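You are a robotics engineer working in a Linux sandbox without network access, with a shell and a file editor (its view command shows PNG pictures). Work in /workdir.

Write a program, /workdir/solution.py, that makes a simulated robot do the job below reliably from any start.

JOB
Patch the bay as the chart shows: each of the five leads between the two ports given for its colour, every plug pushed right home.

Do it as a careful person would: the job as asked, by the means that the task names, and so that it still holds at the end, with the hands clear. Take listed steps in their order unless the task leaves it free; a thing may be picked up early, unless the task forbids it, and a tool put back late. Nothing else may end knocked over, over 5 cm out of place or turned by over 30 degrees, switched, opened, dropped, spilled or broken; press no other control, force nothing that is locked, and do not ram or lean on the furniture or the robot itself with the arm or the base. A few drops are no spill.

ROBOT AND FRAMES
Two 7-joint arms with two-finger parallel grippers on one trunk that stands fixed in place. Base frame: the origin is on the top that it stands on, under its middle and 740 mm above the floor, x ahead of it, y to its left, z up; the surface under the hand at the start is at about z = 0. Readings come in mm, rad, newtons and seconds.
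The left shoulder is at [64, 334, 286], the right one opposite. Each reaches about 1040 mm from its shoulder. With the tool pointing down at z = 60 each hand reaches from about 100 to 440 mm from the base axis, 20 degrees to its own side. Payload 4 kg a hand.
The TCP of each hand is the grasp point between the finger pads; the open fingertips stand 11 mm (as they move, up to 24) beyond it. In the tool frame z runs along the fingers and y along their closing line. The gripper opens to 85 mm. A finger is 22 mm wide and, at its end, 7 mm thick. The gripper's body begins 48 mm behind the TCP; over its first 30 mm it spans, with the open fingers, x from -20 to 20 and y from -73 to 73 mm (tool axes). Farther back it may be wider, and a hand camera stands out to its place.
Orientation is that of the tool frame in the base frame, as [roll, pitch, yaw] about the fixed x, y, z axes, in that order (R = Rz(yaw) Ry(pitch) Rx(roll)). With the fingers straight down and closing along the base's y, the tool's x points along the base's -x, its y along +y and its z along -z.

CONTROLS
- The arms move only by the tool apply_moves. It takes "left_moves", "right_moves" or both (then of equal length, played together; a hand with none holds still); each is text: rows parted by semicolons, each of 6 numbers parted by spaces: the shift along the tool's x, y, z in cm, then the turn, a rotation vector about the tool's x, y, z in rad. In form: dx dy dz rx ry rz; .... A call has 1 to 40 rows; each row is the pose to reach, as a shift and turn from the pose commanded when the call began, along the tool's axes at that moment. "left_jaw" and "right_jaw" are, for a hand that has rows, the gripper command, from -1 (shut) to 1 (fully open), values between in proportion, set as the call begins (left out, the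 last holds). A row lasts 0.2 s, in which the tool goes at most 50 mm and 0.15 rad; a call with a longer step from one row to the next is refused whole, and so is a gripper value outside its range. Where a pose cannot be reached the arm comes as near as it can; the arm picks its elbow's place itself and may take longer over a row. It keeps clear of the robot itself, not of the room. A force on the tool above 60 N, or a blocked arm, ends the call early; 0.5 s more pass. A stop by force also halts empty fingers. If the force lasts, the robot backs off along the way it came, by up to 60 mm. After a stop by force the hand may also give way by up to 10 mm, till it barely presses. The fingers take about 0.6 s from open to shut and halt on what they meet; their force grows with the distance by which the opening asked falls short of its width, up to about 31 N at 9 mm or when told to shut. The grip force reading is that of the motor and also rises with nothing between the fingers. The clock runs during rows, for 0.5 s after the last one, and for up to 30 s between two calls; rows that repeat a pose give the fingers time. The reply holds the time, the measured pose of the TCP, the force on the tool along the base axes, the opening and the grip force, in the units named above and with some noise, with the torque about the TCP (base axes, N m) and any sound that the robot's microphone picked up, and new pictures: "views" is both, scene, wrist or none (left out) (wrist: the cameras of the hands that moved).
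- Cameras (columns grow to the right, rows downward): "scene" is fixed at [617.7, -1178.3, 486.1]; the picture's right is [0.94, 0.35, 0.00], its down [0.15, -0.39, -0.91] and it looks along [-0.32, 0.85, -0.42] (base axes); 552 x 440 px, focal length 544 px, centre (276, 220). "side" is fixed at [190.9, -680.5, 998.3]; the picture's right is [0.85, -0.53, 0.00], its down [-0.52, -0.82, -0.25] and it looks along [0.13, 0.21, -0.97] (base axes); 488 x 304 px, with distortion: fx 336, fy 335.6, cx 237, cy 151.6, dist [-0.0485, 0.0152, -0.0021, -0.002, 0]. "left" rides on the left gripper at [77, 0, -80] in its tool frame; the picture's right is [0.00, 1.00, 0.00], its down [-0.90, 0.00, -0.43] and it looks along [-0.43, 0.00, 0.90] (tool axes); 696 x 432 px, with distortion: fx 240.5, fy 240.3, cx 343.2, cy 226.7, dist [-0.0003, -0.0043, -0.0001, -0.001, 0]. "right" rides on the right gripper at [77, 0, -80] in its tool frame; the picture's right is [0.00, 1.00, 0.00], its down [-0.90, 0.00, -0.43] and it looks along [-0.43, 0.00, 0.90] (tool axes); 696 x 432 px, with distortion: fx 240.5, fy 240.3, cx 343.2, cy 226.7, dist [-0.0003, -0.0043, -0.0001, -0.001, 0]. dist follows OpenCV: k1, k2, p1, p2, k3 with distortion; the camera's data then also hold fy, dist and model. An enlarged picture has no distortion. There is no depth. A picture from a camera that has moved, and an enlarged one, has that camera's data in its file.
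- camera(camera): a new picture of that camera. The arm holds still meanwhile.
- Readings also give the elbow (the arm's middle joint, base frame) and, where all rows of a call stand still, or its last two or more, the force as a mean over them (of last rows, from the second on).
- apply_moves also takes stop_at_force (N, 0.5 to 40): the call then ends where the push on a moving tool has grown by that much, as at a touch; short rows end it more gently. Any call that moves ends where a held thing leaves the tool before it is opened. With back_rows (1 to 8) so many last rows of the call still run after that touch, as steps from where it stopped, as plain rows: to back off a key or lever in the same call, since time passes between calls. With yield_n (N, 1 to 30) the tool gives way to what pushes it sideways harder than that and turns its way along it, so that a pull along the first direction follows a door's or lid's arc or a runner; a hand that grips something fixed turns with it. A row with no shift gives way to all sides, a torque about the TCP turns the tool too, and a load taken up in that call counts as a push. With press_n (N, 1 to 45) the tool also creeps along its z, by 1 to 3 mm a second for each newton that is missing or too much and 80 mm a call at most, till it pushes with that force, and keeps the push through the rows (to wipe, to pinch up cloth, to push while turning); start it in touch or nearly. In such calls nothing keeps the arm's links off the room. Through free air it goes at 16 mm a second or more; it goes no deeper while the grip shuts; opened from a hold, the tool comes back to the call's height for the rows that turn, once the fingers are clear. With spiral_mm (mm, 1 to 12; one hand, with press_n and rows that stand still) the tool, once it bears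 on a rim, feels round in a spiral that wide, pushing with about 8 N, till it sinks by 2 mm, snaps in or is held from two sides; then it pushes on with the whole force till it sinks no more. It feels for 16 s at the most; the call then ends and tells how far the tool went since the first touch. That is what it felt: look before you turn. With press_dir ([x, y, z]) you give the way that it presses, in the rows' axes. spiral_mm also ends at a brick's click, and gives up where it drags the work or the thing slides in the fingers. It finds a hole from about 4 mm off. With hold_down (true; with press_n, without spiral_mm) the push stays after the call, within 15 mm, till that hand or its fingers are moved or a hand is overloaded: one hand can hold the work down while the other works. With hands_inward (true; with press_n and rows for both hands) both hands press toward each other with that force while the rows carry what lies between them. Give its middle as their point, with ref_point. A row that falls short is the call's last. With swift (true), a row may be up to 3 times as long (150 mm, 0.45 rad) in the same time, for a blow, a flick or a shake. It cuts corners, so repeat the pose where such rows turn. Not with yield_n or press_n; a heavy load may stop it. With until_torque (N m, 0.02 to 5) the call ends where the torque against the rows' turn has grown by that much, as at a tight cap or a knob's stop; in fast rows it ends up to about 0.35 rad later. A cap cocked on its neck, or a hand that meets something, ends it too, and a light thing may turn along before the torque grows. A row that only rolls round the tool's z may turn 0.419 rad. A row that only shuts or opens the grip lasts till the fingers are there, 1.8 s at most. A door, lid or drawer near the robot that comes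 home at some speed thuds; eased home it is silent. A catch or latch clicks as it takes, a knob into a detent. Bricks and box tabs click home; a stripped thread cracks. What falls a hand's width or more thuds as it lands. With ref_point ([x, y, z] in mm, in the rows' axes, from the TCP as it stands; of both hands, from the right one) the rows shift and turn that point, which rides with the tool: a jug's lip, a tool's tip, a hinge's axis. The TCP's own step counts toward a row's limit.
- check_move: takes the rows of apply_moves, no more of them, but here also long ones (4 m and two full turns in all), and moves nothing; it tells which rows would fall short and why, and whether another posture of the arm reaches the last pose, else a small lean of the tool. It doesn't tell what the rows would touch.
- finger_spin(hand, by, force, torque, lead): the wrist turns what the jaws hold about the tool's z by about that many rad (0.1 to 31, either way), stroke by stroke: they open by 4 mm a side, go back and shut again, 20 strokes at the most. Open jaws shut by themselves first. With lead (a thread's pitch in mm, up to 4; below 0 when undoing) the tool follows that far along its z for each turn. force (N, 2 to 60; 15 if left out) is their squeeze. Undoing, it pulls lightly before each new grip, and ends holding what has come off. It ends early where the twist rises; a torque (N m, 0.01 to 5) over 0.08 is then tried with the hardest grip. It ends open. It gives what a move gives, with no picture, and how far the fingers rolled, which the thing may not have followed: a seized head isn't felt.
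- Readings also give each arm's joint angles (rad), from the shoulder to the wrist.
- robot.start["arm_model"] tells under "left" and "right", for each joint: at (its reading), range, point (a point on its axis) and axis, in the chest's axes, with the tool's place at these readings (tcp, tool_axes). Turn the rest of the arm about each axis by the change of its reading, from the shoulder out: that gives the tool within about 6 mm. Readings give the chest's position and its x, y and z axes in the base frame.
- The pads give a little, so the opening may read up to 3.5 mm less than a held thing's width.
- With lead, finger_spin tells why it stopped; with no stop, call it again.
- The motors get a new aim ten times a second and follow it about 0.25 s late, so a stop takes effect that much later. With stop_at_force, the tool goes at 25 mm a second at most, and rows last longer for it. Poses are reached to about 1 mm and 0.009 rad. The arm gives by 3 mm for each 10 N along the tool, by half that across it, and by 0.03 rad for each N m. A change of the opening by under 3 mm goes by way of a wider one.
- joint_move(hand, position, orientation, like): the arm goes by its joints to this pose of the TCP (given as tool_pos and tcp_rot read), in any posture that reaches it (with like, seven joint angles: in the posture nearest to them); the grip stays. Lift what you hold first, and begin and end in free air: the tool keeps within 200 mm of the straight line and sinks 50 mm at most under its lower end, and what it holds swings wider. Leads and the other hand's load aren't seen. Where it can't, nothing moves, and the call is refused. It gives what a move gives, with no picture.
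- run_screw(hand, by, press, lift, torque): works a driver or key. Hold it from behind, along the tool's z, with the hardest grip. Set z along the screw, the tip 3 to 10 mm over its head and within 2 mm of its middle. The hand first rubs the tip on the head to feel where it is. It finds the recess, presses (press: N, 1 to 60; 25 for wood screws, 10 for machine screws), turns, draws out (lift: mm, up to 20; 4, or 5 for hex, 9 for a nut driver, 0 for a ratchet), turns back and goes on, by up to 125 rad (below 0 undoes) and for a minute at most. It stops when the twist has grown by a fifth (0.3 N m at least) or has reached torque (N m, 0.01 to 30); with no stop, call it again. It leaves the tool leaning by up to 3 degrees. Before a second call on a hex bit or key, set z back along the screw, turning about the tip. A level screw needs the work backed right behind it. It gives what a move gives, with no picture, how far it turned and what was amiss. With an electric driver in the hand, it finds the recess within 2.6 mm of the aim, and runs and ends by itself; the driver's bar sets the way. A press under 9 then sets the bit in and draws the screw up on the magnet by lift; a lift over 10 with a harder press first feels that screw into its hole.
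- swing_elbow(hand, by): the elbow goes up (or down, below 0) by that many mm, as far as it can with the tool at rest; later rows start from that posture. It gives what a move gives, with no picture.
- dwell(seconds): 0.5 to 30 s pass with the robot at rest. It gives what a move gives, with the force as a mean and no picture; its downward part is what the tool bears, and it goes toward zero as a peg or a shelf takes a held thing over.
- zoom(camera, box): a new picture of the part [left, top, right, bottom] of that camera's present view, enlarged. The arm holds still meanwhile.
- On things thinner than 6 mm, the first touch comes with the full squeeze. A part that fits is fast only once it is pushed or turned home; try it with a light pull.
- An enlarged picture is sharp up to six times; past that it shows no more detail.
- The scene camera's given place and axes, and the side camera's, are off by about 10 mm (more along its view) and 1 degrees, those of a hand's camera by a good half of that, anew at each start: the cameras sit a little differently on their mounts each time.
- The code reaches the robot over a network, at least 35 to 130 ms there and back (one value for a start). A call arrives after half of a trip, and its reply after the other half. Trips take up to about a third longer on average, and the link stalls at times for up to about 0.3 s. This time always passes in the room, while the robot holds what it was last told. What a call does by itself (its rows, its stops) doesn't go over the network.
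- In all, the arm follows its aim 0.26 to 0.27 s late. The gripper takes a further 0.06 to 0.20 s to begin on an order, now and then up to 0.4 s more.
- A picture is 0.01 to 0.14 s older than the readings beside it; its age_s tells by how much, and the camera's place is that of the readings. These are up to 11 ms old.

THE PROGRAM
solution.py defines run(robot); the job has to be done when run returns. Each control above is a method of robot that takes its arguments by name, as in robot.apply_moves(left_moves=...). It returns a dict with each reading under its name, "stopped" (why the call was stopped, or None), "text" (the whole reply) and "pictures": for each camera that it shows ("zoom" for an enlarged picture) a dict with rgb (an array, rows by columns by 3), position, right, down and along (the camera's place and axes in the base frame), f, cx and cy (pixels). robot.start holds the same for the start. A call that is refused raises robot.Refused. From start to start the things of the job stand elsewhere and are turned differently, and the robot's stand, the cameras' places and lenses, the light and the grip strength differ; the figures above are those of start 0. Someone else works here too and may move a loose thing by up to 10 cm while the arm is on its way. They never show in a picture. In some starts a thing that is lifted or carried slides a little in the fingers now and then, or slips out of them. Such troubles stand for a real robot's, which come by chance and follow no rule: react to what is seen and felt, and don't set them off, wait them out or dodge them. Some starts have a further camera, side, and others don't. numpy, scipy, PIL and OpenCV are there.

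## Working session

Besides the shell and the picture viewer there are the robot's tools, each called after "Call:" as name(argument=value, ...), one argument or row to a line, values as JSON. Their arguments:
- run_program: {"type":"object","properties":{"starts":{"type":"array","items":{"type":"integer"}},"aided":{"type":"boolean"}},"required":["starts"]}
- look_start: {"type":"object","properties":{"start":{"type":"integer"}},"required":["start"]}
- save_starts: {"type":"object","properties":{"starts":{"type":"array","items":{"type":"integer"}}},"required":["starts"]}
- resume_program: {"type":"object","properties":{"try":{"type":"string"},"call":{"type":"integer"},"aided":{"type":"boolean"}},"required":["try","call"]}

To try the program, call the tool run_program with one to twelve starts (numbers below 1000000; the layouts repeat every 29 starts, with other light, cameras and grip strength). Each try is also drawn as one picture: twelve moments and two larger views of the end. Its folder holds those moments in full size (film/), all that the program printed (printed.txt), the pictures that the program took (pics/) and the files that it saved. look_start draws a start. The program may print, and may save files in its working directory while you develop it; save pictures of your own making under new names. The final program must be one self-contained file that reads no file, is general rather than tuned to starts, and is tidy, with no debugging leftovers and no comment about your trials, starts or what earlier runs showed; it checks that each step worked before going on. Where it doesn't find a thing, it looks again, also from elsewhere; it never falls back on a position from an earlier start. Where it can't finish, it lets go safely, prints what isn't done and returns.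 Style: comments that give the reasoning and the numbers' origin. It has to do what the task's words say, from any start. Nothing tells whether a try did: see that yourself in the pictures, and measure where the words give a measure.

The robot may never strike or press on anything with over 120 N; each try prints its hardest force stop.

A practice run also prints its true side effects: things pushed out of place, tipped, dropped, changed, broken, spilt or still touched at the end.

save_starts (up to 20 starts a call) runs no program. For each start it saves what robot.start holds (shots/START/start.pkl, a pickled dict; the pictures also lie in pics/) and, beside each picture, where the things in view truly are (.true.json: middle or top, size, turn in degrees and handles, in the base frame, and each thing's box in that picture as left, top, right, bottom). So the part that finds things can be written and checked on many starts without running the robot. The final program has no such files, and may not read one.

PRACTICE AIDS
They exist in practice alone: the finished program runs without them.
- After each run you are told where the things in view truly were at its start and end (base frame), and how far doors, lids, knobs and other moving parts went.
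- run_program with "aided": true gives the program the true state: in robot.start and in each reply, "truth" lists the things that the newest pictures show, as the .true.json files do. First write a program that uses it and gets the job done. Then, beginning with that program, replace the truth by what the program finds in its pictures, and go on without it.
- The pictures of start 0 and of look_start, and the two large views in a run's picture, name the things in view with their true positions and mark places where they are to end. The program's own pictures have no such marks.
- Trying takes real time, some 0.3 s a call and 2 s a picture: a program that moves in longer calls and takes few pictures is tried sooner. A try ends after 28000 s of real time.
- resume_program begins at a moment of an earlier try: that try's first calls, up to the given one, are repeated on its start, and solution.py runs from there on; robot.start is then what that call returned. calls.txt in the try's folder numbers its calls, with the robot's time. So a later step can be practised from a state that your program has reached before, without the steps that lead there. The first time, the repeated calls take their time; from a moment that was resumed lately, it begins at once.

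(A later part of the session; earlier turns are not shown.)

View /workdir/pics/a.png

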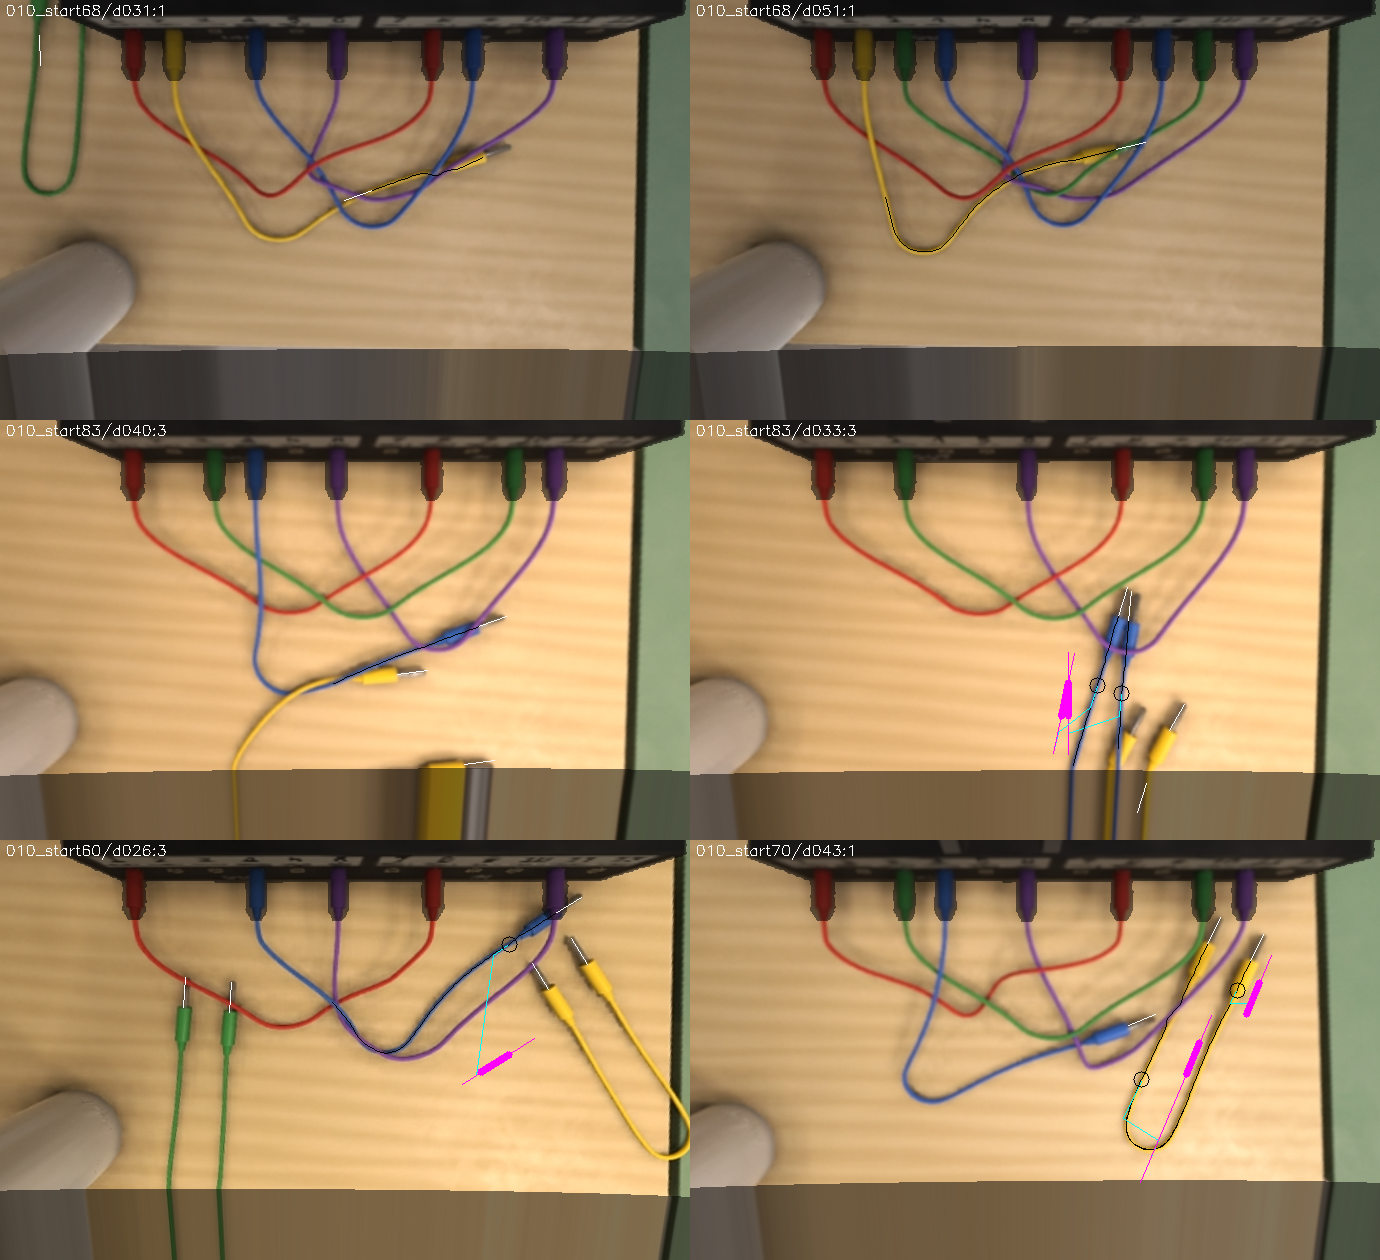

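```bash
cd /workdir; ls dev; wc -l dev/p*.py; cat dev/p1_core.py
```

```text
build.sh
dbg.py
ed.py
exp1.py
exp2.py
exp3.py
layouts.py
lib.py
old
p1_core.py
p2_see.py
p3_plan.py
p4_job.py
sh.py
show1.py
t1.py
t10.py
t11.py
t12.py
t13.py
t14.py
t15.py
t16.py
t2.py
t3.py
t4.py
t5.py
t6.py
t7.py
t8.py
t9.py
tools_sheet.py
  440 dev/p1_core.py
  328 dev/p2_see.py
  215 dev/p3_plan.py
  467 dev/p4_job.py
 1450 total
"""Patch the bay as the chart shows, with the right arm and its hand camera.

The camera is first calibrated on the bay's own ports and the chart is read.
Then, plug by plug: survey the table, look closely at the next plug, grip its
barrel (or first tow it out by its cord, if other cords lie over it), carry it
to its port, aim by sight and push until it snaps. Every move near the bay
stops at a light touch, because the bay stands loose and must not be dragged.
Lengths are in mm, angles in rad, forces in N.
"""
import functools
import itertools
import re

import cv2
import numpy as np
from scipy.optimize import least_squares
from scipy.spatial.transform import Rotation

UP = np.array([0.0, 0.0, 1.0])

# The bay's sizes, measured in calibrated pictures. Bay coordinates: x along the
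# front from port 1 to port 12, y into the bay (0 on the front), z up.
BAY_LENGTH, BAY_DEPTH, BAY_HEIGHT = 483.0, 110.0, 88.0
PORT_X = np.r_[-209.5 + 37.0 * np.arange(6), 24.5 + 37.0 * np.arange(6)]
PORT_Z = 40.0
NUT_FLATS, NUT_HOLE = 13.4, 7.6
LABEL_X, LABEL_Z = (7.0, 227.0), (54.5, 83.5)  # the two white strips over the ports

# The arm. Its elbow cannot fold so far that the wrist comes within 243 mm of the shoulder.
SHOULDER = np.array([64.0, -334.0, 286.0])
WRIST_TO_TCP, WRIST_NEAREST = 309.5, 252.0
TOUCH = 5.0  # N; five times the force reading's noise, and a third of what drags the bay
SAFE_Z = 125.0  # a TCP this high keeps the fingertips 13 mm over the bay


class Trouble(Exception):
    """A step did not work out."""


def unit(v):
    return v / np.linalg.norm(v)


def level(v):
    return unit(v * [1, 1, 0])


def turn(rotvec):
    return Rotation.from_rotvec(rotvec).as_matrix()


def rotvec(matrix):
    return Rotation.from_matrix(matrix).as_rotvec()


def heading(angle):
    return np.stack([np.cos(angle), np.sin(angle), np.zeros_like(angle, float)], -1)


def angle_between(a, b):
    """The turn about the vertical from a to b."""
    return np.arctan2(np.cross(a, b)[..., 2], np.sum((a * b)[..., :2], -1))


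def apart(a, b):
    """The distance as seen from above."""
    return np.linalg.norm((a - b)[..., :2], axis=-1)


def grip_axes(ahead, tilt=0.0, roll=0.0):
    """Tool axes for fingers that close across the level direction `ahead`,
    with the camera behind them. tilt leans the wrist back, roll leans it to
    the right."""
    z = np.sin(tilt) * ahead - np.cos(tilt) * UP
    x = -np.cos(tilt) * ahead - np.sin(tilt) * UP
    return turn(ahead * roll) @ np.c_[x, np.cross(z, x), z]


# ---------------------------------------------------------------- pictures

class View:
    """One picture with its camera. `mount` is the camera's error on its
    mount: a shift and a rotation vector in the camera's own axes."""

    def __init__(self, picture, mount):
        self.rgb = np.ascontiguousarray(picture["rgb"])
        self.size = np.array(self.rgb.shape[1::-1])
        self.focal = np.array([picture["f"], picture.get("fy", picture["f"])])
        # The given centre counts from the picture's corner, arrays from the first pixel's middle.
        self.centre = np.array([picture["cx"], picture["cy"]]) - 0.5
        self.dist = np.array(picture.get("dist", np.zeros(5)), float)
        u, _, vt = np.linalg.svd(np.c_[picture["right"], picture["down"], picture["along"]])
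        self.given_axes = u @ vt
        self.given_place = np.array(picture["position"], float)
        self.remount(mount)

    def remount(self, mount):
        self.place = self.given_place + self.given_axes @ mount[:3]
        self.axes = self.given_axes @ turn(mount[3:])

    def project(self, points):
        d = (points - self.place) @ self.axes
        depth = np.maximum(d[..., 2], 1e-3)
        x, y = d[..., 0] / depth, d[..., 1] / depth
        if self.dist.any():
            k1, k2, p1, p2 = self.dist[:4]
            r2 = np.minimum(x * x + y * y, 4.0)  # the lens model only holds within the picture
            radial = 1 + k1 * r2 + k2 * r2 * r2
            x, y = (x * radial + 2 * p1 * x * y + p2 * (r2 + 2 * x * x),
                    y * radial + p1 * (r2 + 2 * y * y) + 2 * p2 * x * y)
        return np.clip(np.stack([x, y], -1) * self.focal + self.centre, -1e4, 1e4)

    def holds(self, pixels, margin=1.0):
        return np.all((pixels >= margin) & (pixels <= self.size - 1 - margin), -1)

    def sample(self, points, image=None):
        """The picture's values at a 2-D grid of points, and where they lie inside it."""
        pixels = self.project(points).astype(np.float32)
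        values = cv2.remap(self.rgb if image is None else image, pixels[..., 0], pixels[..., 1],
                           cv2.INTER_LINEAR, borderMode=cv2.BORDER_REPLICATE)
        return values, self.holds(pixels)

    def outline(self, points):
        """The pixels that the convex body with these corners covers."""
        mask = np.zeros(self.rgb.shape[:2], np.uint8)
        cv2.fillConvexPoly(mask, cv2.convexHull(np.round(self.project(points) * 4).astype(np.int32)), 1, shift=2)
        return mask > 0


def grid(origin, across, along, xs, ys):
    return origin + np.asarray(xs)[None, :, None] * across + np.asarray(ys)[:, None, None] * along


# --------------------------------------------------------------------- arm

def fingertip(gap):
    """How far the fingertips stand beyond the TCP: 11 mm when open, 24 when shut."""
    return 11 + 13 * np.sqrt(max(1 - (gap / 86) ** 2, 0))


def wrist_distance(place, axes):
    return np.linalg.norm(place - WRIST_TO_TCP * axes[:, 2] - SHOULDER)


def winding(place, axes):
    """The hand's heading, counted counter-clockwise from the arm's own. The last
    joint allows about -0.2 to 5.4."""
    return (angle_between(place - WRIST_TO_TCP * axes[:, 2] - SHOULDER, -axes[:, 0]) + 0.6) % (2 * np.pi) - 0.6


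def eased(place, axes):
    """The same pose, leant away from the shoulder as far as the elbow needs."""
    away = turn(np.cross(UP, level(place - SHOULDER)) * 0.02)
    while wrist_distance(place, axes) < WRIST_NEAREST:
        axes = away @ axes
    return place, axes


class Arm:
    """An arm, moved to poses (place, axes) in the base frame."""

    def __init__(self, robot, side):
        self.robot, self.side = robot, side
        self.mount = np.zeros(6)
        self.take(robot.start)
        self.first = (self.view, self.place, self.axes)

    def take(self, reply):
        self.place = np.array(reply[self.side + "_tool_pos"], float)
        self.axes = Rotation.from_euler("xyz", reply[self.side + "_tcp_rot"]).as_matrix()
        self.force = np.array(reply[self.side + "_wrist_force"], float)
        self.gap = float(reply[self.side + "_finger_gap"])
        # The last joint reads about 2.85 less than the winding, which tells whether the hand is a whole turn further.
        self.winding = winding(self.place, self.axes)
        self.winding += 2 * np.pi * round((reply[self.side + "_joint angles"][6] + 2.85 - self.winding) / (2 * np.pi))
        self.stopped = reply["stopped"]
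        self.snapped = bool(re.search(r"heard:.*snap", reply["text"]))
        picture = (reply.get("pictures") or {}).get(self.side)
        self.view = View(picture, self.mount) if picture else None

    def rows(self, poses, step, hold=0):
        """Rows through the poses. They count from the measured pose, so each
        move also takes out what the last one missed."""
        rows, last = [], np.zeros(6)
        for place, axes in poses:
            goal = np.r_[self.axes.T @ (place - self.place), rotvec(self.axes.T @ axes)]
            count = int(np.ceil(max(np.linalg.norm((goal - last)[:3]) / step,
                                    np.linalg.norm((goal - last)[3:]) / 0.12, 1)))
            rows += [last + (goal - last) * (k + 1) / count for k in range(count)]
            last = goal
        return [" ".join("%.5f" % v for v in np.r_[row[:3] / 10, row[3:]]) for row in rows + [last] * hold]

    def follow(self, poses, guard=None, hold=0, gap=None, look=False, **options):
        """Go through the poses; with a guard, slowly and only until the push has
        grown by so many N. Returns whether the move ran to its end."""
        rows = self.rows(poses, 40 if guard is None else 20, max(hold, look))  # a picture needs the arm at rest
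        if len(rows) > 40:  # too many for one call
            half = poses[:len(poses) // 2] or [eased((self.place + poses[0][0]) / 2, self.axes)]
            return self.follow(half, guard, gap=gap) and self.follow(poses[len(poses) // 2:], guard, hold, look=look)
        if guard is not None:
            options["stop_at_force"] = float(guard)
        if gap is not None:
            options[self.side + "_jaw"] = float(np.clip(gap / 42.5 - 1, -1, 1))
        if look:
            options["views"] = "wrist"
        self.take(self.robot.apply_moves(**{self.side + "_moves": ";".join(rows)}, **options))
        return not self.stopped

    def go(self, poses, **options):
        """Follow the poses, and insist on getting there."""
        place, axes = poses[-1]
        for way in (poses, poses[-1:]):  # a fast move may end some mm off
            if not self.follow(way, **options):
                raise Trouble("the hand met something on its way")
            if np.linalg.norm(self.place - place) < 6 and np.linalg.norm(rotvec(self.axes.T @ axes)) < 0.06:
                return
        raise Trouble("the arm fell short of a pose")

    def set_gap(self, gap):
        self.follow([(self.place, self.axes)], gap=gap, hold=3)

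    def press(self, way, force):
        """Push along a direction until the held thing goes no further, feeling round for a hole if it meets a rim."""
        self.follow([(self.place, self.axes)], hold=2, press_n=force, spiral_mm=4, press_dir=(self.axes.T @ way).tolist())

    def rise(self, first=()):
        """Go up to the safe height. A taut cord clings to the rubber pads and would drag the
        bay along, so wherever something pulls, the hand gives way to it and sinks a little."""
        for _ in range(6):
            if self.place[2] > SAFE_Z - 3 and np.linalg.norm(self.force) < 3.5:
                return
            if np.linalg.norm(self.force[:2]) > 2:
                self.follow([(self.place + level(self.force) * 15 - UP * np.clip(self.place[2] - 45, 0, 30), self.axes)],
                            guard=2 * TOUCH)
                first = ()
            place = first[-1][0] if first else self.place
            self.follow([*first, eased(np.r_[place[:2], max(place[2], SAFE_Z)], self.axes)], guard=TOUCH - 1)
            first = ()

    def hover(self, place, axes, **options):
        """Go to a pose over the top of everything, turning the way that the last joint allows."""
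        self.rise()
        swing = winding(place, axes) - self.winding
        for _ in range(int(abs(swing) / 2)):
            self.follow([eased((self.place + place) / 2, turn(UP * np.sign(swing) * 1.8) @ self.axes)])
        self.go([(place, axes)], **options)

    def reaches(self, poses):
        """Whether the robot says that it could go through these poses from here."""
        swing = winding(*poses[0]) - self.winding
        vias = [eased((self.place + poses[0][0]) / 2, turn(UP * swing * share) @ self.axes) for share in (0.3, 0.6)]
        rows, last = [], np.zeros(3)
        for place, axes in vias * bool(abs(swing) > 2) + poses:
            spin = rotvec(self.axes.T @ axes)
            if np.linalg.norm(spin - last) > np.pi:  # the same turn, counted the other way round
                spin -= 2 * np.pi * unit(spin)
            rows.append(" ".join("%.5f" % v for v in np.r_[self.axes.T @ (place - self.place) / 10, spin]))
            last = spin
        return "short" not in self.robot.check_move(**{self.side + "_moves": ";".join(rows)})["text"]

    def zoom(self, points, times):
        """A picture round some points, enlarged so many times or as far as they all show."""
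        view, place, axes = self.first  # the camera rides on the hand, so any picture tells where a point shows
        view.remount(self.mount)
        pixels = view.project(place + (np.atleast_2d(points) - self.place) @ self.axes @ axes.T)
        half = view.size / 2 * np.clip((np.ptp(pixels, axis=0) / view.size).max(), 1 / times, 1)
        middle = np.clip((pixels.min(0) + pixels.max(0)) / 2, half, view.size - half)
        box = [int(v) for v in np.r_[middle - half, middle + half]]
        return View(self.robot.zoom(camera=self.side, box=box)["pictures"]["zoom"], self.mount)

    def shown(self, view, slack):
        """Where the hand itself may show in its picture: the pads, their links
        and the body, as slices (half width in x, y from, y to, z) grown by `slack`."""
        mask = np.zeros(view.rgb.shape[:2], bool)
        tip, half = fingertip(self.gap), self.gap / 2
        for side in (-1, 1):
            for slices in ([(11, half, half + 14, tip), (11, half, half + 14, tip - 38)],
                           [(19, half - 1, half + 20, tip - 36), (19, 5, 73, -55), (19, half, half + 32, tip - 45)],
                           [(30, 0, 40, -50), (38, 0, 73, -72)]):
                box = [(x * (width + slack), side * y, z + slack) for width, inner, outer, z in slices
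                       for x in (-1, 1) for y in (inner - slack, outer + slack)]
                mask |= view.outline(self.place + np.array(box) @ self.axes.T)
        return mask


# --------------------------------------------------------------------- bay

class Bay:
    """The bay's frame: the middle of its front's lower edge and its turn."""

    def __init__(self, x, y, yaw):
        self.numbers = np.array([x, y, yaw])
        self.origin = np.array([x, y, 0.0])
        self.along = heading(yaw)
        self.inward = heading(yaw + np.pi / 2)
        self.axes = np.c_[self.along, self.inward, UP]

    def point(self, x, y, z):
        return self.origin + self.axes @ np.array([x, y, z], float)

    def local(self, points):
        return (points - self.origin) @ self.axes

    def port(self, index):
        return self.point(PORT_X[index], 0, PORT_Z)

    def corners(self):
        return np.array([self.point(x, y, z) for x in (-BAY_LENGTH / 2, BAY_LENGTH / 2)
                         for y in (0, BAY_DEPTH) for z in (0, BAY_HEIGHT)])

    def moved_from(self, other):
        return np.linalg.norm(self.corners() - other.corners(), axis=1).max()


def darkness(view, hidden):
    """1 where a picture with the bay in it is as black as the bay, -1 where it is not, 0 where hidden."""
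    light = np.log(cv2.GaussianBlur(view.rgb.max(2).astype(np.float32), (0, 0), 1.0) + 4)
    black, usual = np.percentile(light[~hidden], [4, 60])
    return np.clip((black + 0.45 * (usual - black) - light) * 5, -1, 1).astype(np.float32) * ~hidden


def fit_outline(view, dark, bay):
    """Shift the bay until its outline covers the most black and its labels the
    least. Returns it, or None if what it then covers is not the bay."""
    def parts(trial):
        labels = np.zeros(dark.shape, bool)
        if trial.local(view.place)[1] < 0:
            for side in (-1, 1):
                labels |= view.outline(np.array([trial.point(side * x, 0, z) for x in LABEL_X for z in LABEL_Z]))
        return dark[view.outline(trial.corners()) & ~labels], dark[labels]

    def score(trial):
        box, labels = parts(trial)
        return box.sum() - labels.sum()

    best = score(bay)
    for size in (16, 8, 4, 2, 1):
        changes = np.array([[*bay.along[:2], 0], [*bay.inward[:2], 0], [0, 0, 2 / BAY_LENGTH]]) * size
        for _ in range(10):
            trials = [Bay(*(bay.numbers + sign * change)) for change in changes for sign in (-1, 1)]
            scores = [score(trial) for trial in trials]
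            if max(scores) <= best:
                break
            best, bay = max(scores), trials[int(np.argmax(scores))]
    box = parts(bay)[0]
    return bay if np.sum(box > 0) > max(3000, 2 * np.sum(box < 0)) else None


def find_bay(view, hidden):
    """The black box of the bay's size anywhere in a picture from above, or None."""
    dark = darkness(view, hidden)
    # A bar of the bay's size is turned in steps over a 5 mm map at two thirds of the bay's height.
    steps = np.arange(-700, 700, 5.0)
    middle = np.r_[view.place[:2], 60.0]
    plan, inside = view.sample(grid(middle, heading(0), heading(np.pi / 2), steps, steps), dark)
    plan[~inside] = 0
    x, y = np.meshgrid(np.arange(-56, 57) * 5.0, np.arange(-56, 57) * 5.0)
    best = (-np.inf,)
    for yaw in np.radians(np.arange(0, 180, 6)):
        beyond = np.maximum(np.abs(x * np.cos(yaw) + y * np.sin(yaw)) - BAY_LENGTH / 2,
                            np.abs(y * np.cos(yaw) - x * np.sin(yaw)) - BAY_DEPTH / 2)
        bar = (beyond < 0) - 0.7 * ((beyond > 15) & (beyond < 40))
        _, score, _, spot = cv2.minMaxLoc(cv2.filter2D(plan, -1, bar.astype(np.float32)))
        best = max(best, (score, yaw, spot))
    _, yaw, spot = best
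    centre = middle + np.r_[steps[spot[0]], steps[spot[1]], 0]
    if heading(yaw + np.pi / 2) @ (centre - SHOULDER) < 0:  # the front is the side towards the arm
        yaw -= np.pi
    # The bar only covers the black top, which seems to lie further back than it does.
    front = centre - heading(yaw + np.pi / 2) * (BAY_DEPTH / 2 + 25)
    return fit_outline(view, dark, Bay(*front[:2], yaw))


def find_nuts(view, bay, reach, ports=(0, 11)):
    """Centres of the hexagon nuts within `reach` of a stretch of the port row
    (as bay x, bay z, match), from the picture laid flat on the bay's front."""
    cell = 0.33
    xs = np.arange(PORT_X[ports[0]] - reach - 12, PORT_X[ports[-1]] + reach + 12, cell)
    zs = np.arange(PORT_Z - reach - 12, PORT_Z + reach + 12, cell)
    front, inside = view.sample(grid(bay.origin, bay.along, UP, xs, zs), view.rgb.astype(np.float32).mean(2))
    half = int(10 / cell)
    x, z = np.meshgrid(np.arange(-half, half + 1) * cell, np.arange(-half, half + 1) * cell)
    flat = np.max([np.abs(x * np.cos(a) + z * np.sin(a)) for a in np.radians([0, 60, 120])], 0)
    nut = np.clip((NUT_FLATS / 2 - flat) / cell + 0.5, 0, 1)
    nut *= np.clip((np.hypot(x, z) - NUT_HOLE / 2) / cell + 0.5, 0, 1)
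    match = cv2.matchTemplate(front, cv2.GaussianBlur(nut.astype(np.float32), (0, 0), 0.6 / cell), cv2.TM_CCOEFF_NORMED)
    whole = cv2.erode(inside.astype(np.uint8), np.ones((2 * half + 1,) * 2, np.uint8))[half:-half, half:-half] > 0
    peaks = (match == cv2.dilate(match, np.ones((31, 31), np.uint8))) & (match > 0.6) & whole
    nuts = []
    for row, col in np.argwhere(peaks[1:-1, 1:-1]) + 1:
        offsets = [0.5 * (a - c) / min(a - 2 * b + c, -1e-9)
                   for a, b, c in (match[row, col - 1:col + 2], match[row - 1:row + 2, col])]
        nuts.append((xs[col + half] + offsets[0] * cell, zs[row + half] + offsets[1] * cell, match[row, col]))
    return np.array(nuts).reshape(-1, 3)


def number_ports(view, bay):
    """Sightings (view, port, pixel) of the ports where the bay is only roughly
    known: the wider gap between ports 6 and 7 and the row's ends tell which is which."""
    nuts = find_nuts(view, bay, 35)
    nuts = nuts[nuts[:, 2] > 0.78]  # a nut matches with about 0.95, the printed O of "OUT" with 0.73
    best = (0, [])
    for first, index, scale in itertools.product(nuts, range(len(PORT_X)), np.arange(0.85, 1.16, 0.02)):
        off = np.abs(nuts[:, 0, None] - first[0] - (PORT_X - PORT_X[index]) * scale)
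        near = (off.min(1) < 5) & (np.abs(nuts[:, 1] - first[1]) < 4 + 0.06 * np.abs(nuts[:, 0] - first[0]))
        best = max(best, (np.sum(6 - off.min(1)[near]), list(zip(np.flatnonzero(near), off.argmin(1)[near]))))
    return [(view, port, view.project(bay.point(nuts[k, 0], 0, nuts[k, 1]))) for k, port in best[1]]


def sight_ports(view, bay, reach):
    """Sightings of the ports whose nuts show clearly within `reach` of their expected places."""
    sightings = []
    for x, z, match in find_nuts(view, bay, reach):
        port = int(np.argmin(np.abs(PORT_X - x)))
        if match > 0.86 and np.hypot(x - PORT_X[port], z - PORT_Z) < reach:
            sightings.append((view, port, view.project(bay.point(x, 0, z))))
    return sightings


def fit_bay(sightings, bay, mount, free_mount):
    """The bay's pose, and if free the camera's mounting error, that best explain
    the sightings. Returns both and the mean miss in mm."""
    views = list({id(view): view for view, _, _ in sightings}.values())
    groups = [(view, np.array([i for v, i, _ in sightings if v is view]),
               np.array([p for v, _, p in sightings if v is view])) for view in views]

    def misses(numbers):
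        trial, out = Bay(*numbers[:3]), []
        for view, indices, pixels in groups:
            view.remount(numbers[3:] if free_mount else mount)
            ports = trial.origin + PORT_X[indices, None] * trial.along + PORT_Z * UP
            depth = np.clip((ports - view.place) @ view.axes[:, 2], 50, 400)
            out.append((view.project(ports) - pixels) * depth[:, None] / view.focal)
        # The mount is good to some 6 mm and 0.6 degrees, a sighting to 0.15 mm.
        return np.r_[np.concatenate(out).ravel(), numbers[3:] / np.repeat([6.0, 0.01], 3) * 0.15]

    fit = least_squares(misses, np.r_[bay.numbers, mount], loss="soft_l1", f_scale=0.3,
                        x_scale=[1, 1, 0.005, 1, 1, 1, 0.005, 0.005, 0.005])
    miss = np.linalg.norm(misses(fit.x)[:-6].reshape(-1, 2), axis=1).mean()
    return Bay(*fit.x[:3]), (fit.x[3:] if free_mount else mount), miss
```

```bash
cd /workdir; cat dev/p2_see.py
```

```text
# ----------------------------------------------------------------- colours

COLOURS = ("red", "yellow", "green", "blue", "purple")
# Each colour as (log R/G, log B/G), counted from midway between the table top
# and neutral grey, so that the lamp's colour and strength drop out.
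HUES = np.array([[1.17, -0.03], [0.10, -1.29], [-0.86, -0.57], [-0.68, 0.77], [0.39, 0.88]], np.float32)
TABLE_TO_MIDWAY = np.array([-0.06, 0.165], np.float32)
COLOURED = 0.42  # share of the full colour from which a pixel counts; greys and tables stay under 0.3


def chroma(rgb):
    logs = np.log(cv2.GaussianBlur(rgb.astype(np.float32), (0, 0), 0.6) + 7)  # the offset quiets the grain in the dark
    return logs[..., [0, 2]] - logs[..., 1:2]


def find_neutral(view, bay):
    """The colour midway between grey and the table top, which fills most of the space before the bay."""
    rgb, inside = view.sample(grid(bay.origin, bay.along, bay.inward, np.arange(-200, 200, 4), np.arange(-200, -20, 4)))
    return np.median(chroma(rgb)[inside], 0) + TABLE_TO_MIDWAY


def colour_shares(rgb, neutral):
    """For each pixel and lead colour, how much of that colour it shows (0 to about 1)."""
    offset = chroma(rgb) - neutral
    along = offset @ (HUES / np.linalg.norm(HUES, axis=1, keepdims=True)).T
    shares = along / np.linalg.norm(HUES, axis=1)
    return np.where(along >= along.max(-1, keepdims=True), shares, 0).astype(np.float32)


def colour_labels(shares):
    return np.where(shares.max(-1) > COLOURED, shares.argmax(-1), -1)


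def disc(radius):
    return cv2.getStructuringElement(cv2.MORPH_ELLIPSE, (2 * radius + 1,) * 2)


# ------------------------------------------------------------------- chart

def read_chart(view, neutral, rightwards):
    """The two ports of each colour, from the chart's drawing of the bay, where
    each plug is a coloured dot on the row of ports. Returns None if unclear."""
    labels = colour_labels(colour_shares(view.rgb, neutral))
    dots = []
    for colour in range(len(COLOURS)):
        # A dot is a thick spot: it is the widest place of the line that ends in it.
        width = cv2.GaussianBlur(cv2.distanceTransform((labels == colour).astype(np.uint8), cv2.DIST_L2, 5), (0, 0), 1)
        peaks = (width == cv2.dilate(width, disc(12))) & (width > 4.5)
        for blob in cv2.connectedComponentsWithStats(cv2.dilate(peaks.astype(np.uint8), disc(6)))[3][1:]:
            dots.append((*blob, colour))
    dots = np.array(dots).reshape(-1, 3)
    for a, b in itertools.combinations(dots[:, :2], 2):
        length = np.linalg.norm(b - a)
        along = (b - a) * np.sign((b - a) @ rightwards) / max(length, 1)
        row = dots[np.abs((dots[:, :2] - a) @ [along[1], -along[0]]) < 0.012 * length]
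        if sorted(row[:, 2]) != sorted(2 * list(range(len(COLOURS)))):
            continue
        row = row[np.argsort(row[:, :2] @ along)]
        places = row[:, :2] @ along / length
        # The drawing is spaced as the bay is, with its wider gap after port 6; a parabola allows for perspective.
        fits = sorted((np.polyfit(PORT_X[list(ports)], places, 2, full=True)[1][0], ports)
                      for ports in itertools.combinations(range(len(PORT_X)), len(row)))
        if fits[0][0] < 0.25 * fits[1][0]:
            return {colour: [port for port, dot in zip(fits[0][1], row) if dot[2] == colour]
                    for colour in range(len(COLOURS))}
    return None


# ------------------------------------------------------------------- plugs

# A lead's sizes, measured in calibrated pictures. Places along a plug count backwards
# from its shoulder, the barrel's front, which meets the nut when the plug is home.
PIN, BARREL, TAIL, CORD = 30.0, 34.0, 10.0, 370.0
PIN_RADIUS, BARREL_RADIUS = 3.2, 7.0


class Plug:
    def __init__(self, colour, shoulder, ahead, score=0.0):
        self.colour, self.shoulder, self.ahead, self.score = colour, shoulder, ahead, score
        self.side = unit(np.cross(ahead, UP))
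        self.top = np.cross(self.side, ahead)

    def at(self, back):
        return self.shoulder - np.multiply.outer(back, self.ahead)

    def rings(self, *sections):
        """Points round the axis, for sections given as (place along it, radius)."""
        angles = np.linspace(0, 2 * np.pi, 36, endpoint=False)
        circle = np.outer(np.cos(angles), self.side) + np.outer(np.sin(angles), self.top)
        return np.concatenate([self.at(back) + radius * circle for back, radius in sections])

    def shown(self, view, slack):
        radius = BARREL_RADIUS + slack
        return view.outline(self.rings((-slack, radius), (BARREL + slack, radius), (BARREL + TAIL, 3 + slack)))


class Plan:
    """A picture laid flat at the height of a lying plug's axis: a map in bay
    coordinates with 1 mm to a pixel. A close look only counts near its middle,
    where raised cords still show in their true places; `around` fills in the rest."""
    CORNER, SIZE = np.array([-450, -380]), (850, 500)

    def __init__(self, view, bay, neutral, hidden, around=None):
        self.bay, self.around = bay, around
        self.points = grid(bay.origin + BARREL_RADIUS * UP, bay.along, bay.inward,
                           self.CORNER[0] + np.arange(self.SIZE[0]), self.CORNER[1] + np.arange(self.SIZE[1]))
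        self.rgb, self.known = view.sample(self.points)
        self.known &= view.sample(self.points, hidden.astype(np.uint8))[0] == 0
        self.light = np.log(self.rgb.max(2).astype(np.float32) + 7)
        if around is not None:
            self.known &= apart(self.points, view.place) < 130
            self.rgb[~self.known] = around.rgb[~self.known]
            self.light[~self.known] = around.light[~self.known]
            self.known |= around.known
        self.shares = colour_shares(self.rgb, neutral) * self.known[..., None]
        self.labels = colour_labels(self.shares)
        wood = np.linalg.norm(chroma(self.rgb) - neutral + TABLE_TO_MIDWAY, axis=2) < 0.22
        self.off_table = cv2.morphologyEx((~wood & (self.labels < 0)).astype(np.uint8), cv2.MORPH_OPEN, disc(9)) > 0

    def pixels(self, points):
        return np.round(self.bay.local(points)[..., :2] - self.CORNER).astype(np.int32)

    def read(self, image, points):
        col, row = np.moveaxis(self.pixels(points), -1, 0)
        return image[np.clip(row, 0, image.shape[0] - 1), np.clip(col, 0, image.shape[1] - 1)]

    def stroke(self, points, radius):
        """The pixels within `radius` of the line through the points."""
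        mask = np.zeros(self.known.shape, np.uint8)
        return cv2.polylines(mask, [self.pixels(points)], False, 1, int(2 * radius)) > 0

    def presence(self, colour):
        """1 where the colour shows, 0 where it does not, and a half where it could be hidden."""
        present = np.clip((self.shares[..., colour] - COLOURED) * 4 + 0.5, 0, 1)
        present[~self.known | ((self.labels >= 0) & (self.labels != colour))] = 0.5
        return present


def spots(backs, sides):
    return np.array(list(itertools.product(backs, sides)), float)


# Spots of a lying plug's picture, as (back from the shoulder, sideways), with the weight of its colour there.
PLUG_PATTERN = [(spots(np.linspace(2, 32, 11), (-5, -2.5, 0, 2.5, 5)), 1.0),
                (spots((36, 38, 40, 42), (-1.5, 0, 1.5)), 0.25),
                (spots((46, 49, 52), (0,)), 0.1),
                (spots((-4, -7, -10), (-4, -1.5, 0, 1.5, 4)), -0.35),
                (spots(np.linspace(2, 32, 6), (-10.5, 10.5)), -0.3),
                (spots((39, 42), (-7, 7)), -0.15)]
PIN_SPOTS = spots(np.linspace(-27, -8, 6), (-1, 1))
BESIDE_PIN = spots(np.linspace(-27, -8, 6), (-9, 9))


def find_plugs(plan, colour, count):
    """Up to `count` plugs of a colour that lie on the table, the clearest first.
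    A free plug scores about 1.5, one under other cords about 1."""
    present = plan.presence(colour)
    thick = cv2.blur((plan.labels == colour).astype(np.float32), (11, 11)) > 0.58  # a cord fills at most half
    middles = plan.points[thick]
    middles = middles[::len(middles) // 1500 + 1]
    if not len(middles) or not count:
        return []
    angles = np.radians(np.arange(0, 360, 6))
    scores = np.zeros((len(middles), len(angles)))
    for k, angle in enumerate(angles):
        def mean(image, where):
            offsets = np.outer(BARREL / 2 - where[:, 0], heading(angle)) + np.outer(where[:, 1], heading(angle - np.pi / 2))
            return plan.read(image, middles[:, None] + offsets).mean(1)
        scores[:, k] = sum(weight * mean(present, where) for where, weight in PLUG_PATTERN)
        scores[:, k] += 0.15 * np.clip((mean(plan.light, BESIDE_PIN) - mean(plan.light, PIN_SPOTS)) / 0.3, -1, 1)
    plugs = []
    while len(plugs) < count and scores.max() > 0.8:
        i, k = np.unravel_index(scores.argmax(), scores.shape)
        ahead = heading(angles[k])
        plugs.append(Plug(colour, middles[i] + ahead * BARREL / 2, ahead, scores[i, k]))
        offsets = middles - middles[i]
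        scores[(np.abs(offsets @ ahead) < BARREL * 0.7) & (np.abs(offsets @ plugs[-1].side) < 11)] = 0
    return plugs


STRIDE = 4


def trace_cord(plan, colour, start, way, length):
    """Points STRIDE apart along the smoothest line of a colour that leaves `start`
    this way, for as far as it shows. The likeliest 150 lines are followed at a time."""
    present = cv2.GaussianBlur(plan.presence(colour), (0, 0), 1.0)
    bends = np.linspace(-0.45, 0.45, 9)  # the tightest bend of a cord has a radius of about 10 mm
    lines, angles, scores = start[None, None], np.arctan2(way[1:2], way[:1]), np.zeros(1)
    best = (0, lines[0])
    for _ in range(int(length / STRIDE)):
        parents = np.repeat(np.arange(len(lines)), len(bends))
        angles = (angles[:, None] + bends).ravel()
        ends = lines[parents, -1] + STRIDE * heading(angles)
        seen = plan.read(present, ends)
        seen[(apart(lines[parents, :-6], ends[:, None]) < 5).any(1)] = 0.3  # a line gains nothing by doubling back
        scores = (scores[:, None] - 1.5 * bends ** 2).ravel() + seen - 0.53
        order = np.argsort(-scores)
        cells = np.round(np.c_[ends[:, :2] / 1.5, angles / 0.15]) @ [1e7, 1e3, 1]
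        keep = order[np.sort(np.unique(cells[order], return_index=True)[1])[:150]]
        lines, angles, scores = np.concatenate([lines[parents[keep]], ends[keep, None]], 1), angles[keep], scores[keep]
        if scores[0] > best[0]:
            best = (scores[0], lines[0])
    return best[1]


def trace_lead(plan, plug):
    """Points STRIDE apart along a lead, from a plug's shoulder back. The cord is followed
    in the survey, which has no seams, and then drawn onto its place in a close look."""
    way = -level(plug.ahead)
    path = plug.shoulder + np.outer(np.arange(0, BARREL + TAIL, STRIDE), way)
    path = np.r_[path, trace_cord(plan.around or plan, plug.colour, path[-1] + way * STRIDE, way, 0.7 * CORD)]
    if plan.around:
        ridge = cv2.GaussianBlur((plan.labels == plug.colour).astype(np.float32), (0, 0), 2.5)
        shifts = np.arange(-12, 12.1, 0.5)
        lines = path[:, None] + np.cross(np.gradient(path, axis=0) / STRIDE, UP)[:, None] * shifts[:, None]
        path = lines[np.arange(len(path)), np.argmax(plan.read(ridge, lines) - 0.0015 * shifts ** 2, 1)]
    return path


def find_far_plug(plan, colour, tail, way):
    """The loose plug of a lead whose cord leaves a seated one at `tail`, as a list. If
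    it is too well hidden to be found as a plug, the cord's end is taken for it."""
    path = trace_cord(plan, colour, tail, way, CORD + TAIL + BARREL)
    plugs = [plug for plug in find_plugs(plan, colour, 3) if apart(plug.at(BARREL / 2), tail) > 45]
    if len(path) * STRIDE > 0.7 * CORD:
        at_end = [plug for plug in plugs if plug.score > 1.25 or apart(plug.at(BARREL / 2), path[-1]) < 45]
        return at_end[:1] or [Plug(colour, path[-1], level(path[-1] - path[-10]))]
    return plugs[:1]


def outline_edges(view, shares, foreign, plug, reach):
    """Where the barrel ends in the picture, searched up to `reach` across its expected
    outline. Returns the outline's points in the plug's own axes, their outward normals
    in the picture, the edge pixels found and the pixels to a mm."""
    points = plug.rings((0, BARREL_RADIUS - 0.5), (0.8, BARREL_RADIUS), (BARREL - 0.8, BARREL_RADIUS),
                        (BARREL, BARREL_RADIUS - 0.5))
    pixels = view.project(points)
    corners = cv2.convexHull(pixels.astype(np.float32), returnPoints=False)[:, 0]
    per_mm = view.focal[0] / ((plug.at(BARREL / 2) - view.place) @ view.axes[:, 2])
    rim, normals = [], []
    for a, b in zip(corners, np.roll(corners, -1)):
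        edge = pixels[b] - pixels[a]
        length = np.linalg.norm(edge) / per_mm
        if length < 0.3:
            continue
        normal = unit(np.array([edge[1], -edge[0]]))
        normal *= np.sign(normal @ (pixels[a] - pixels.mean(0)))
        count = int(np.ceil(length / 1.5))
        rim += [points[a] + (points[b] - points[a]) * (k + 0.5) / count for k in range(count)]
        normals += [normal] * count
    rim, normals = np.array(rim), np.array(normals)
    steps = np.arange(-reach - 1.5, reach + 1.5, 0.1)
    lines = (view.project(rim)[:, None] + normals[:, None] * steps[:, None] * per_mm).astype(np.float32)
    own, spoilt, rgb = (cv2.remap(image, lines[..., 0], lines[..., 1], cv2.INTER_LINEAR)
                        for image in (shares, foreign, view.rgb.astype(np.float32)))

    def fall(profile, value, near):
        """Where a profile falls through the value, nearest to an index."""
        falls = np.flatnonzero((profile[:-1] >= value) & (profile[1:] < value))
        if not len(falls):
            return np.nan
        i = falls[np.argmin(np.abs(falls - near))]
        return i + (profile[i] - value) / (profile[i] - profile[i + 1])

    keep, found = [], []
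    for k, profile in enumerate(own):
        end = fall(profile, 0.5 * (np.percentile(profile, 90) + max(np.percentile(profile, 10), 0.1)), len(steps) / 2)
        if profile.max() < COLOURED + 0.1 or profile[-5:].mean() > COLOURED or not 10 <= end < len(steps) - 11:
            continue
        # The colour's end leans towards the darker side; halfway from the inner to the outer pixel value does not.
        inner, outer = rgb[k, int(end) - 10], rgb[k, int(end) + 10]
        end = fall((rgb[k] - (inner + outer) / 2) @ (inner - outer), 0, end)
        edge = lines[k, 0] + end * (lines[k, 1] - lines[k, 0])
        if view.holds(edge, 3) and spoilt[k, max(int(end) - 10, 0):int(end) + 12].max() < 0.3:
            keep.append(k)
            found.append(edge)
    rim = (rim[keep] - plug.shoulder) @ np.c_[plug.ahead, plug.side, plug.top]
    return rim, normals[keep], np.array(found).reshape(-1, 2), per_mm


def fit_outline_of_plug(view, shares, foreign, guess, freedom):
    def moved(change):  # turns are about the barrel's middle
        ahead = turn(guess.top * change[3] + guess.side * change[4]) @ guess.ahead
        middle = guess.at(BARREL / 2) + np.c_[guess.ahead, guess.side, guess.top] @ change[:3]
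        return Plug(guess.colour, middle + ahead * BARREL / 2, ahead)

    def misses(trial):
        plug = moved(trial)
        points = plug.shoulder + rim @ np.array([plug.ahead, plug.side, plug.top])
        off = np.sum((found - view.project(points)) * normals, 1) / per_mm
        off -= (normals @ across) ** 2 * np.interp(-rim[:, 0], (0, BARREL), trial[5:])
        return np.r_[off / np.sqrt(1 + np.abs(off) / (0.15 * reach)), trial / np.r_[freedom, 0.5, 0.5] * 0.5]

    across = unit(view.project(guess.at(BARREL / 2) + guess.side) - view.project(guess.at(BARREL / 2)))
    # The last two numbers: how much too wide the barrel looks at either end, as its flanks lie in shade.
    change = np.zeros(7)
    for reach in (3.5, 2.0, 1.2):
        rim, normals, found, per_mm = outline_edges(view, shares, foreign, moved(change), reach)
        if len(rim) < 15:
            return Plug(guess.colour, guess.shoulder, guess.ahead)
        change = least_squares(misses, change, x_scale=[1, 1, 1, 0.03, 0.03, 1, 1]).x
    plug = moved(change)
    agree = np.abs(misses(change)[:len(rim)]) < 0.3
    # A whole outline has about 75 points. Only those round the barrel's ends fix it lengthwise.
    at_ends = np.sum(agree & (np.abs(rim[:, 0] + BARREL / 2) > BARREL / 2 - 1))
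    plug.score = agree.sum() / 75 * min(0.5 + at_ends / 16, 1)
    return plug


def fit_plug(view, neutral, guesses, freedom):
    """Fit a barrel's outline to the picture, from one guess after the other until
    it fits well. `freedom` tells how far a guess may be off: ahead, sideways, up,
    turn and pitch. The plug's score is the share of its outline that agrees."""
    shares = colour_shares(view.rgb, neutral)
    labels = colour_labels(shares)
    colour = guesses[0].colour
    own, foreign = np.ascontiguousarray(shares[..., colour]), ((labels >= 0) & (labels != colour)).astype(np.float32)
    best = None
    for guess in guesses:
        plug = fit_outline_of_plug(view, own, foreign, guess, freedom)
        if best is None or plug.score > best.score + 0.08:  # the likelier guesses come first
            best = plug
        if best.score > 0.72:
            break
    return best
```

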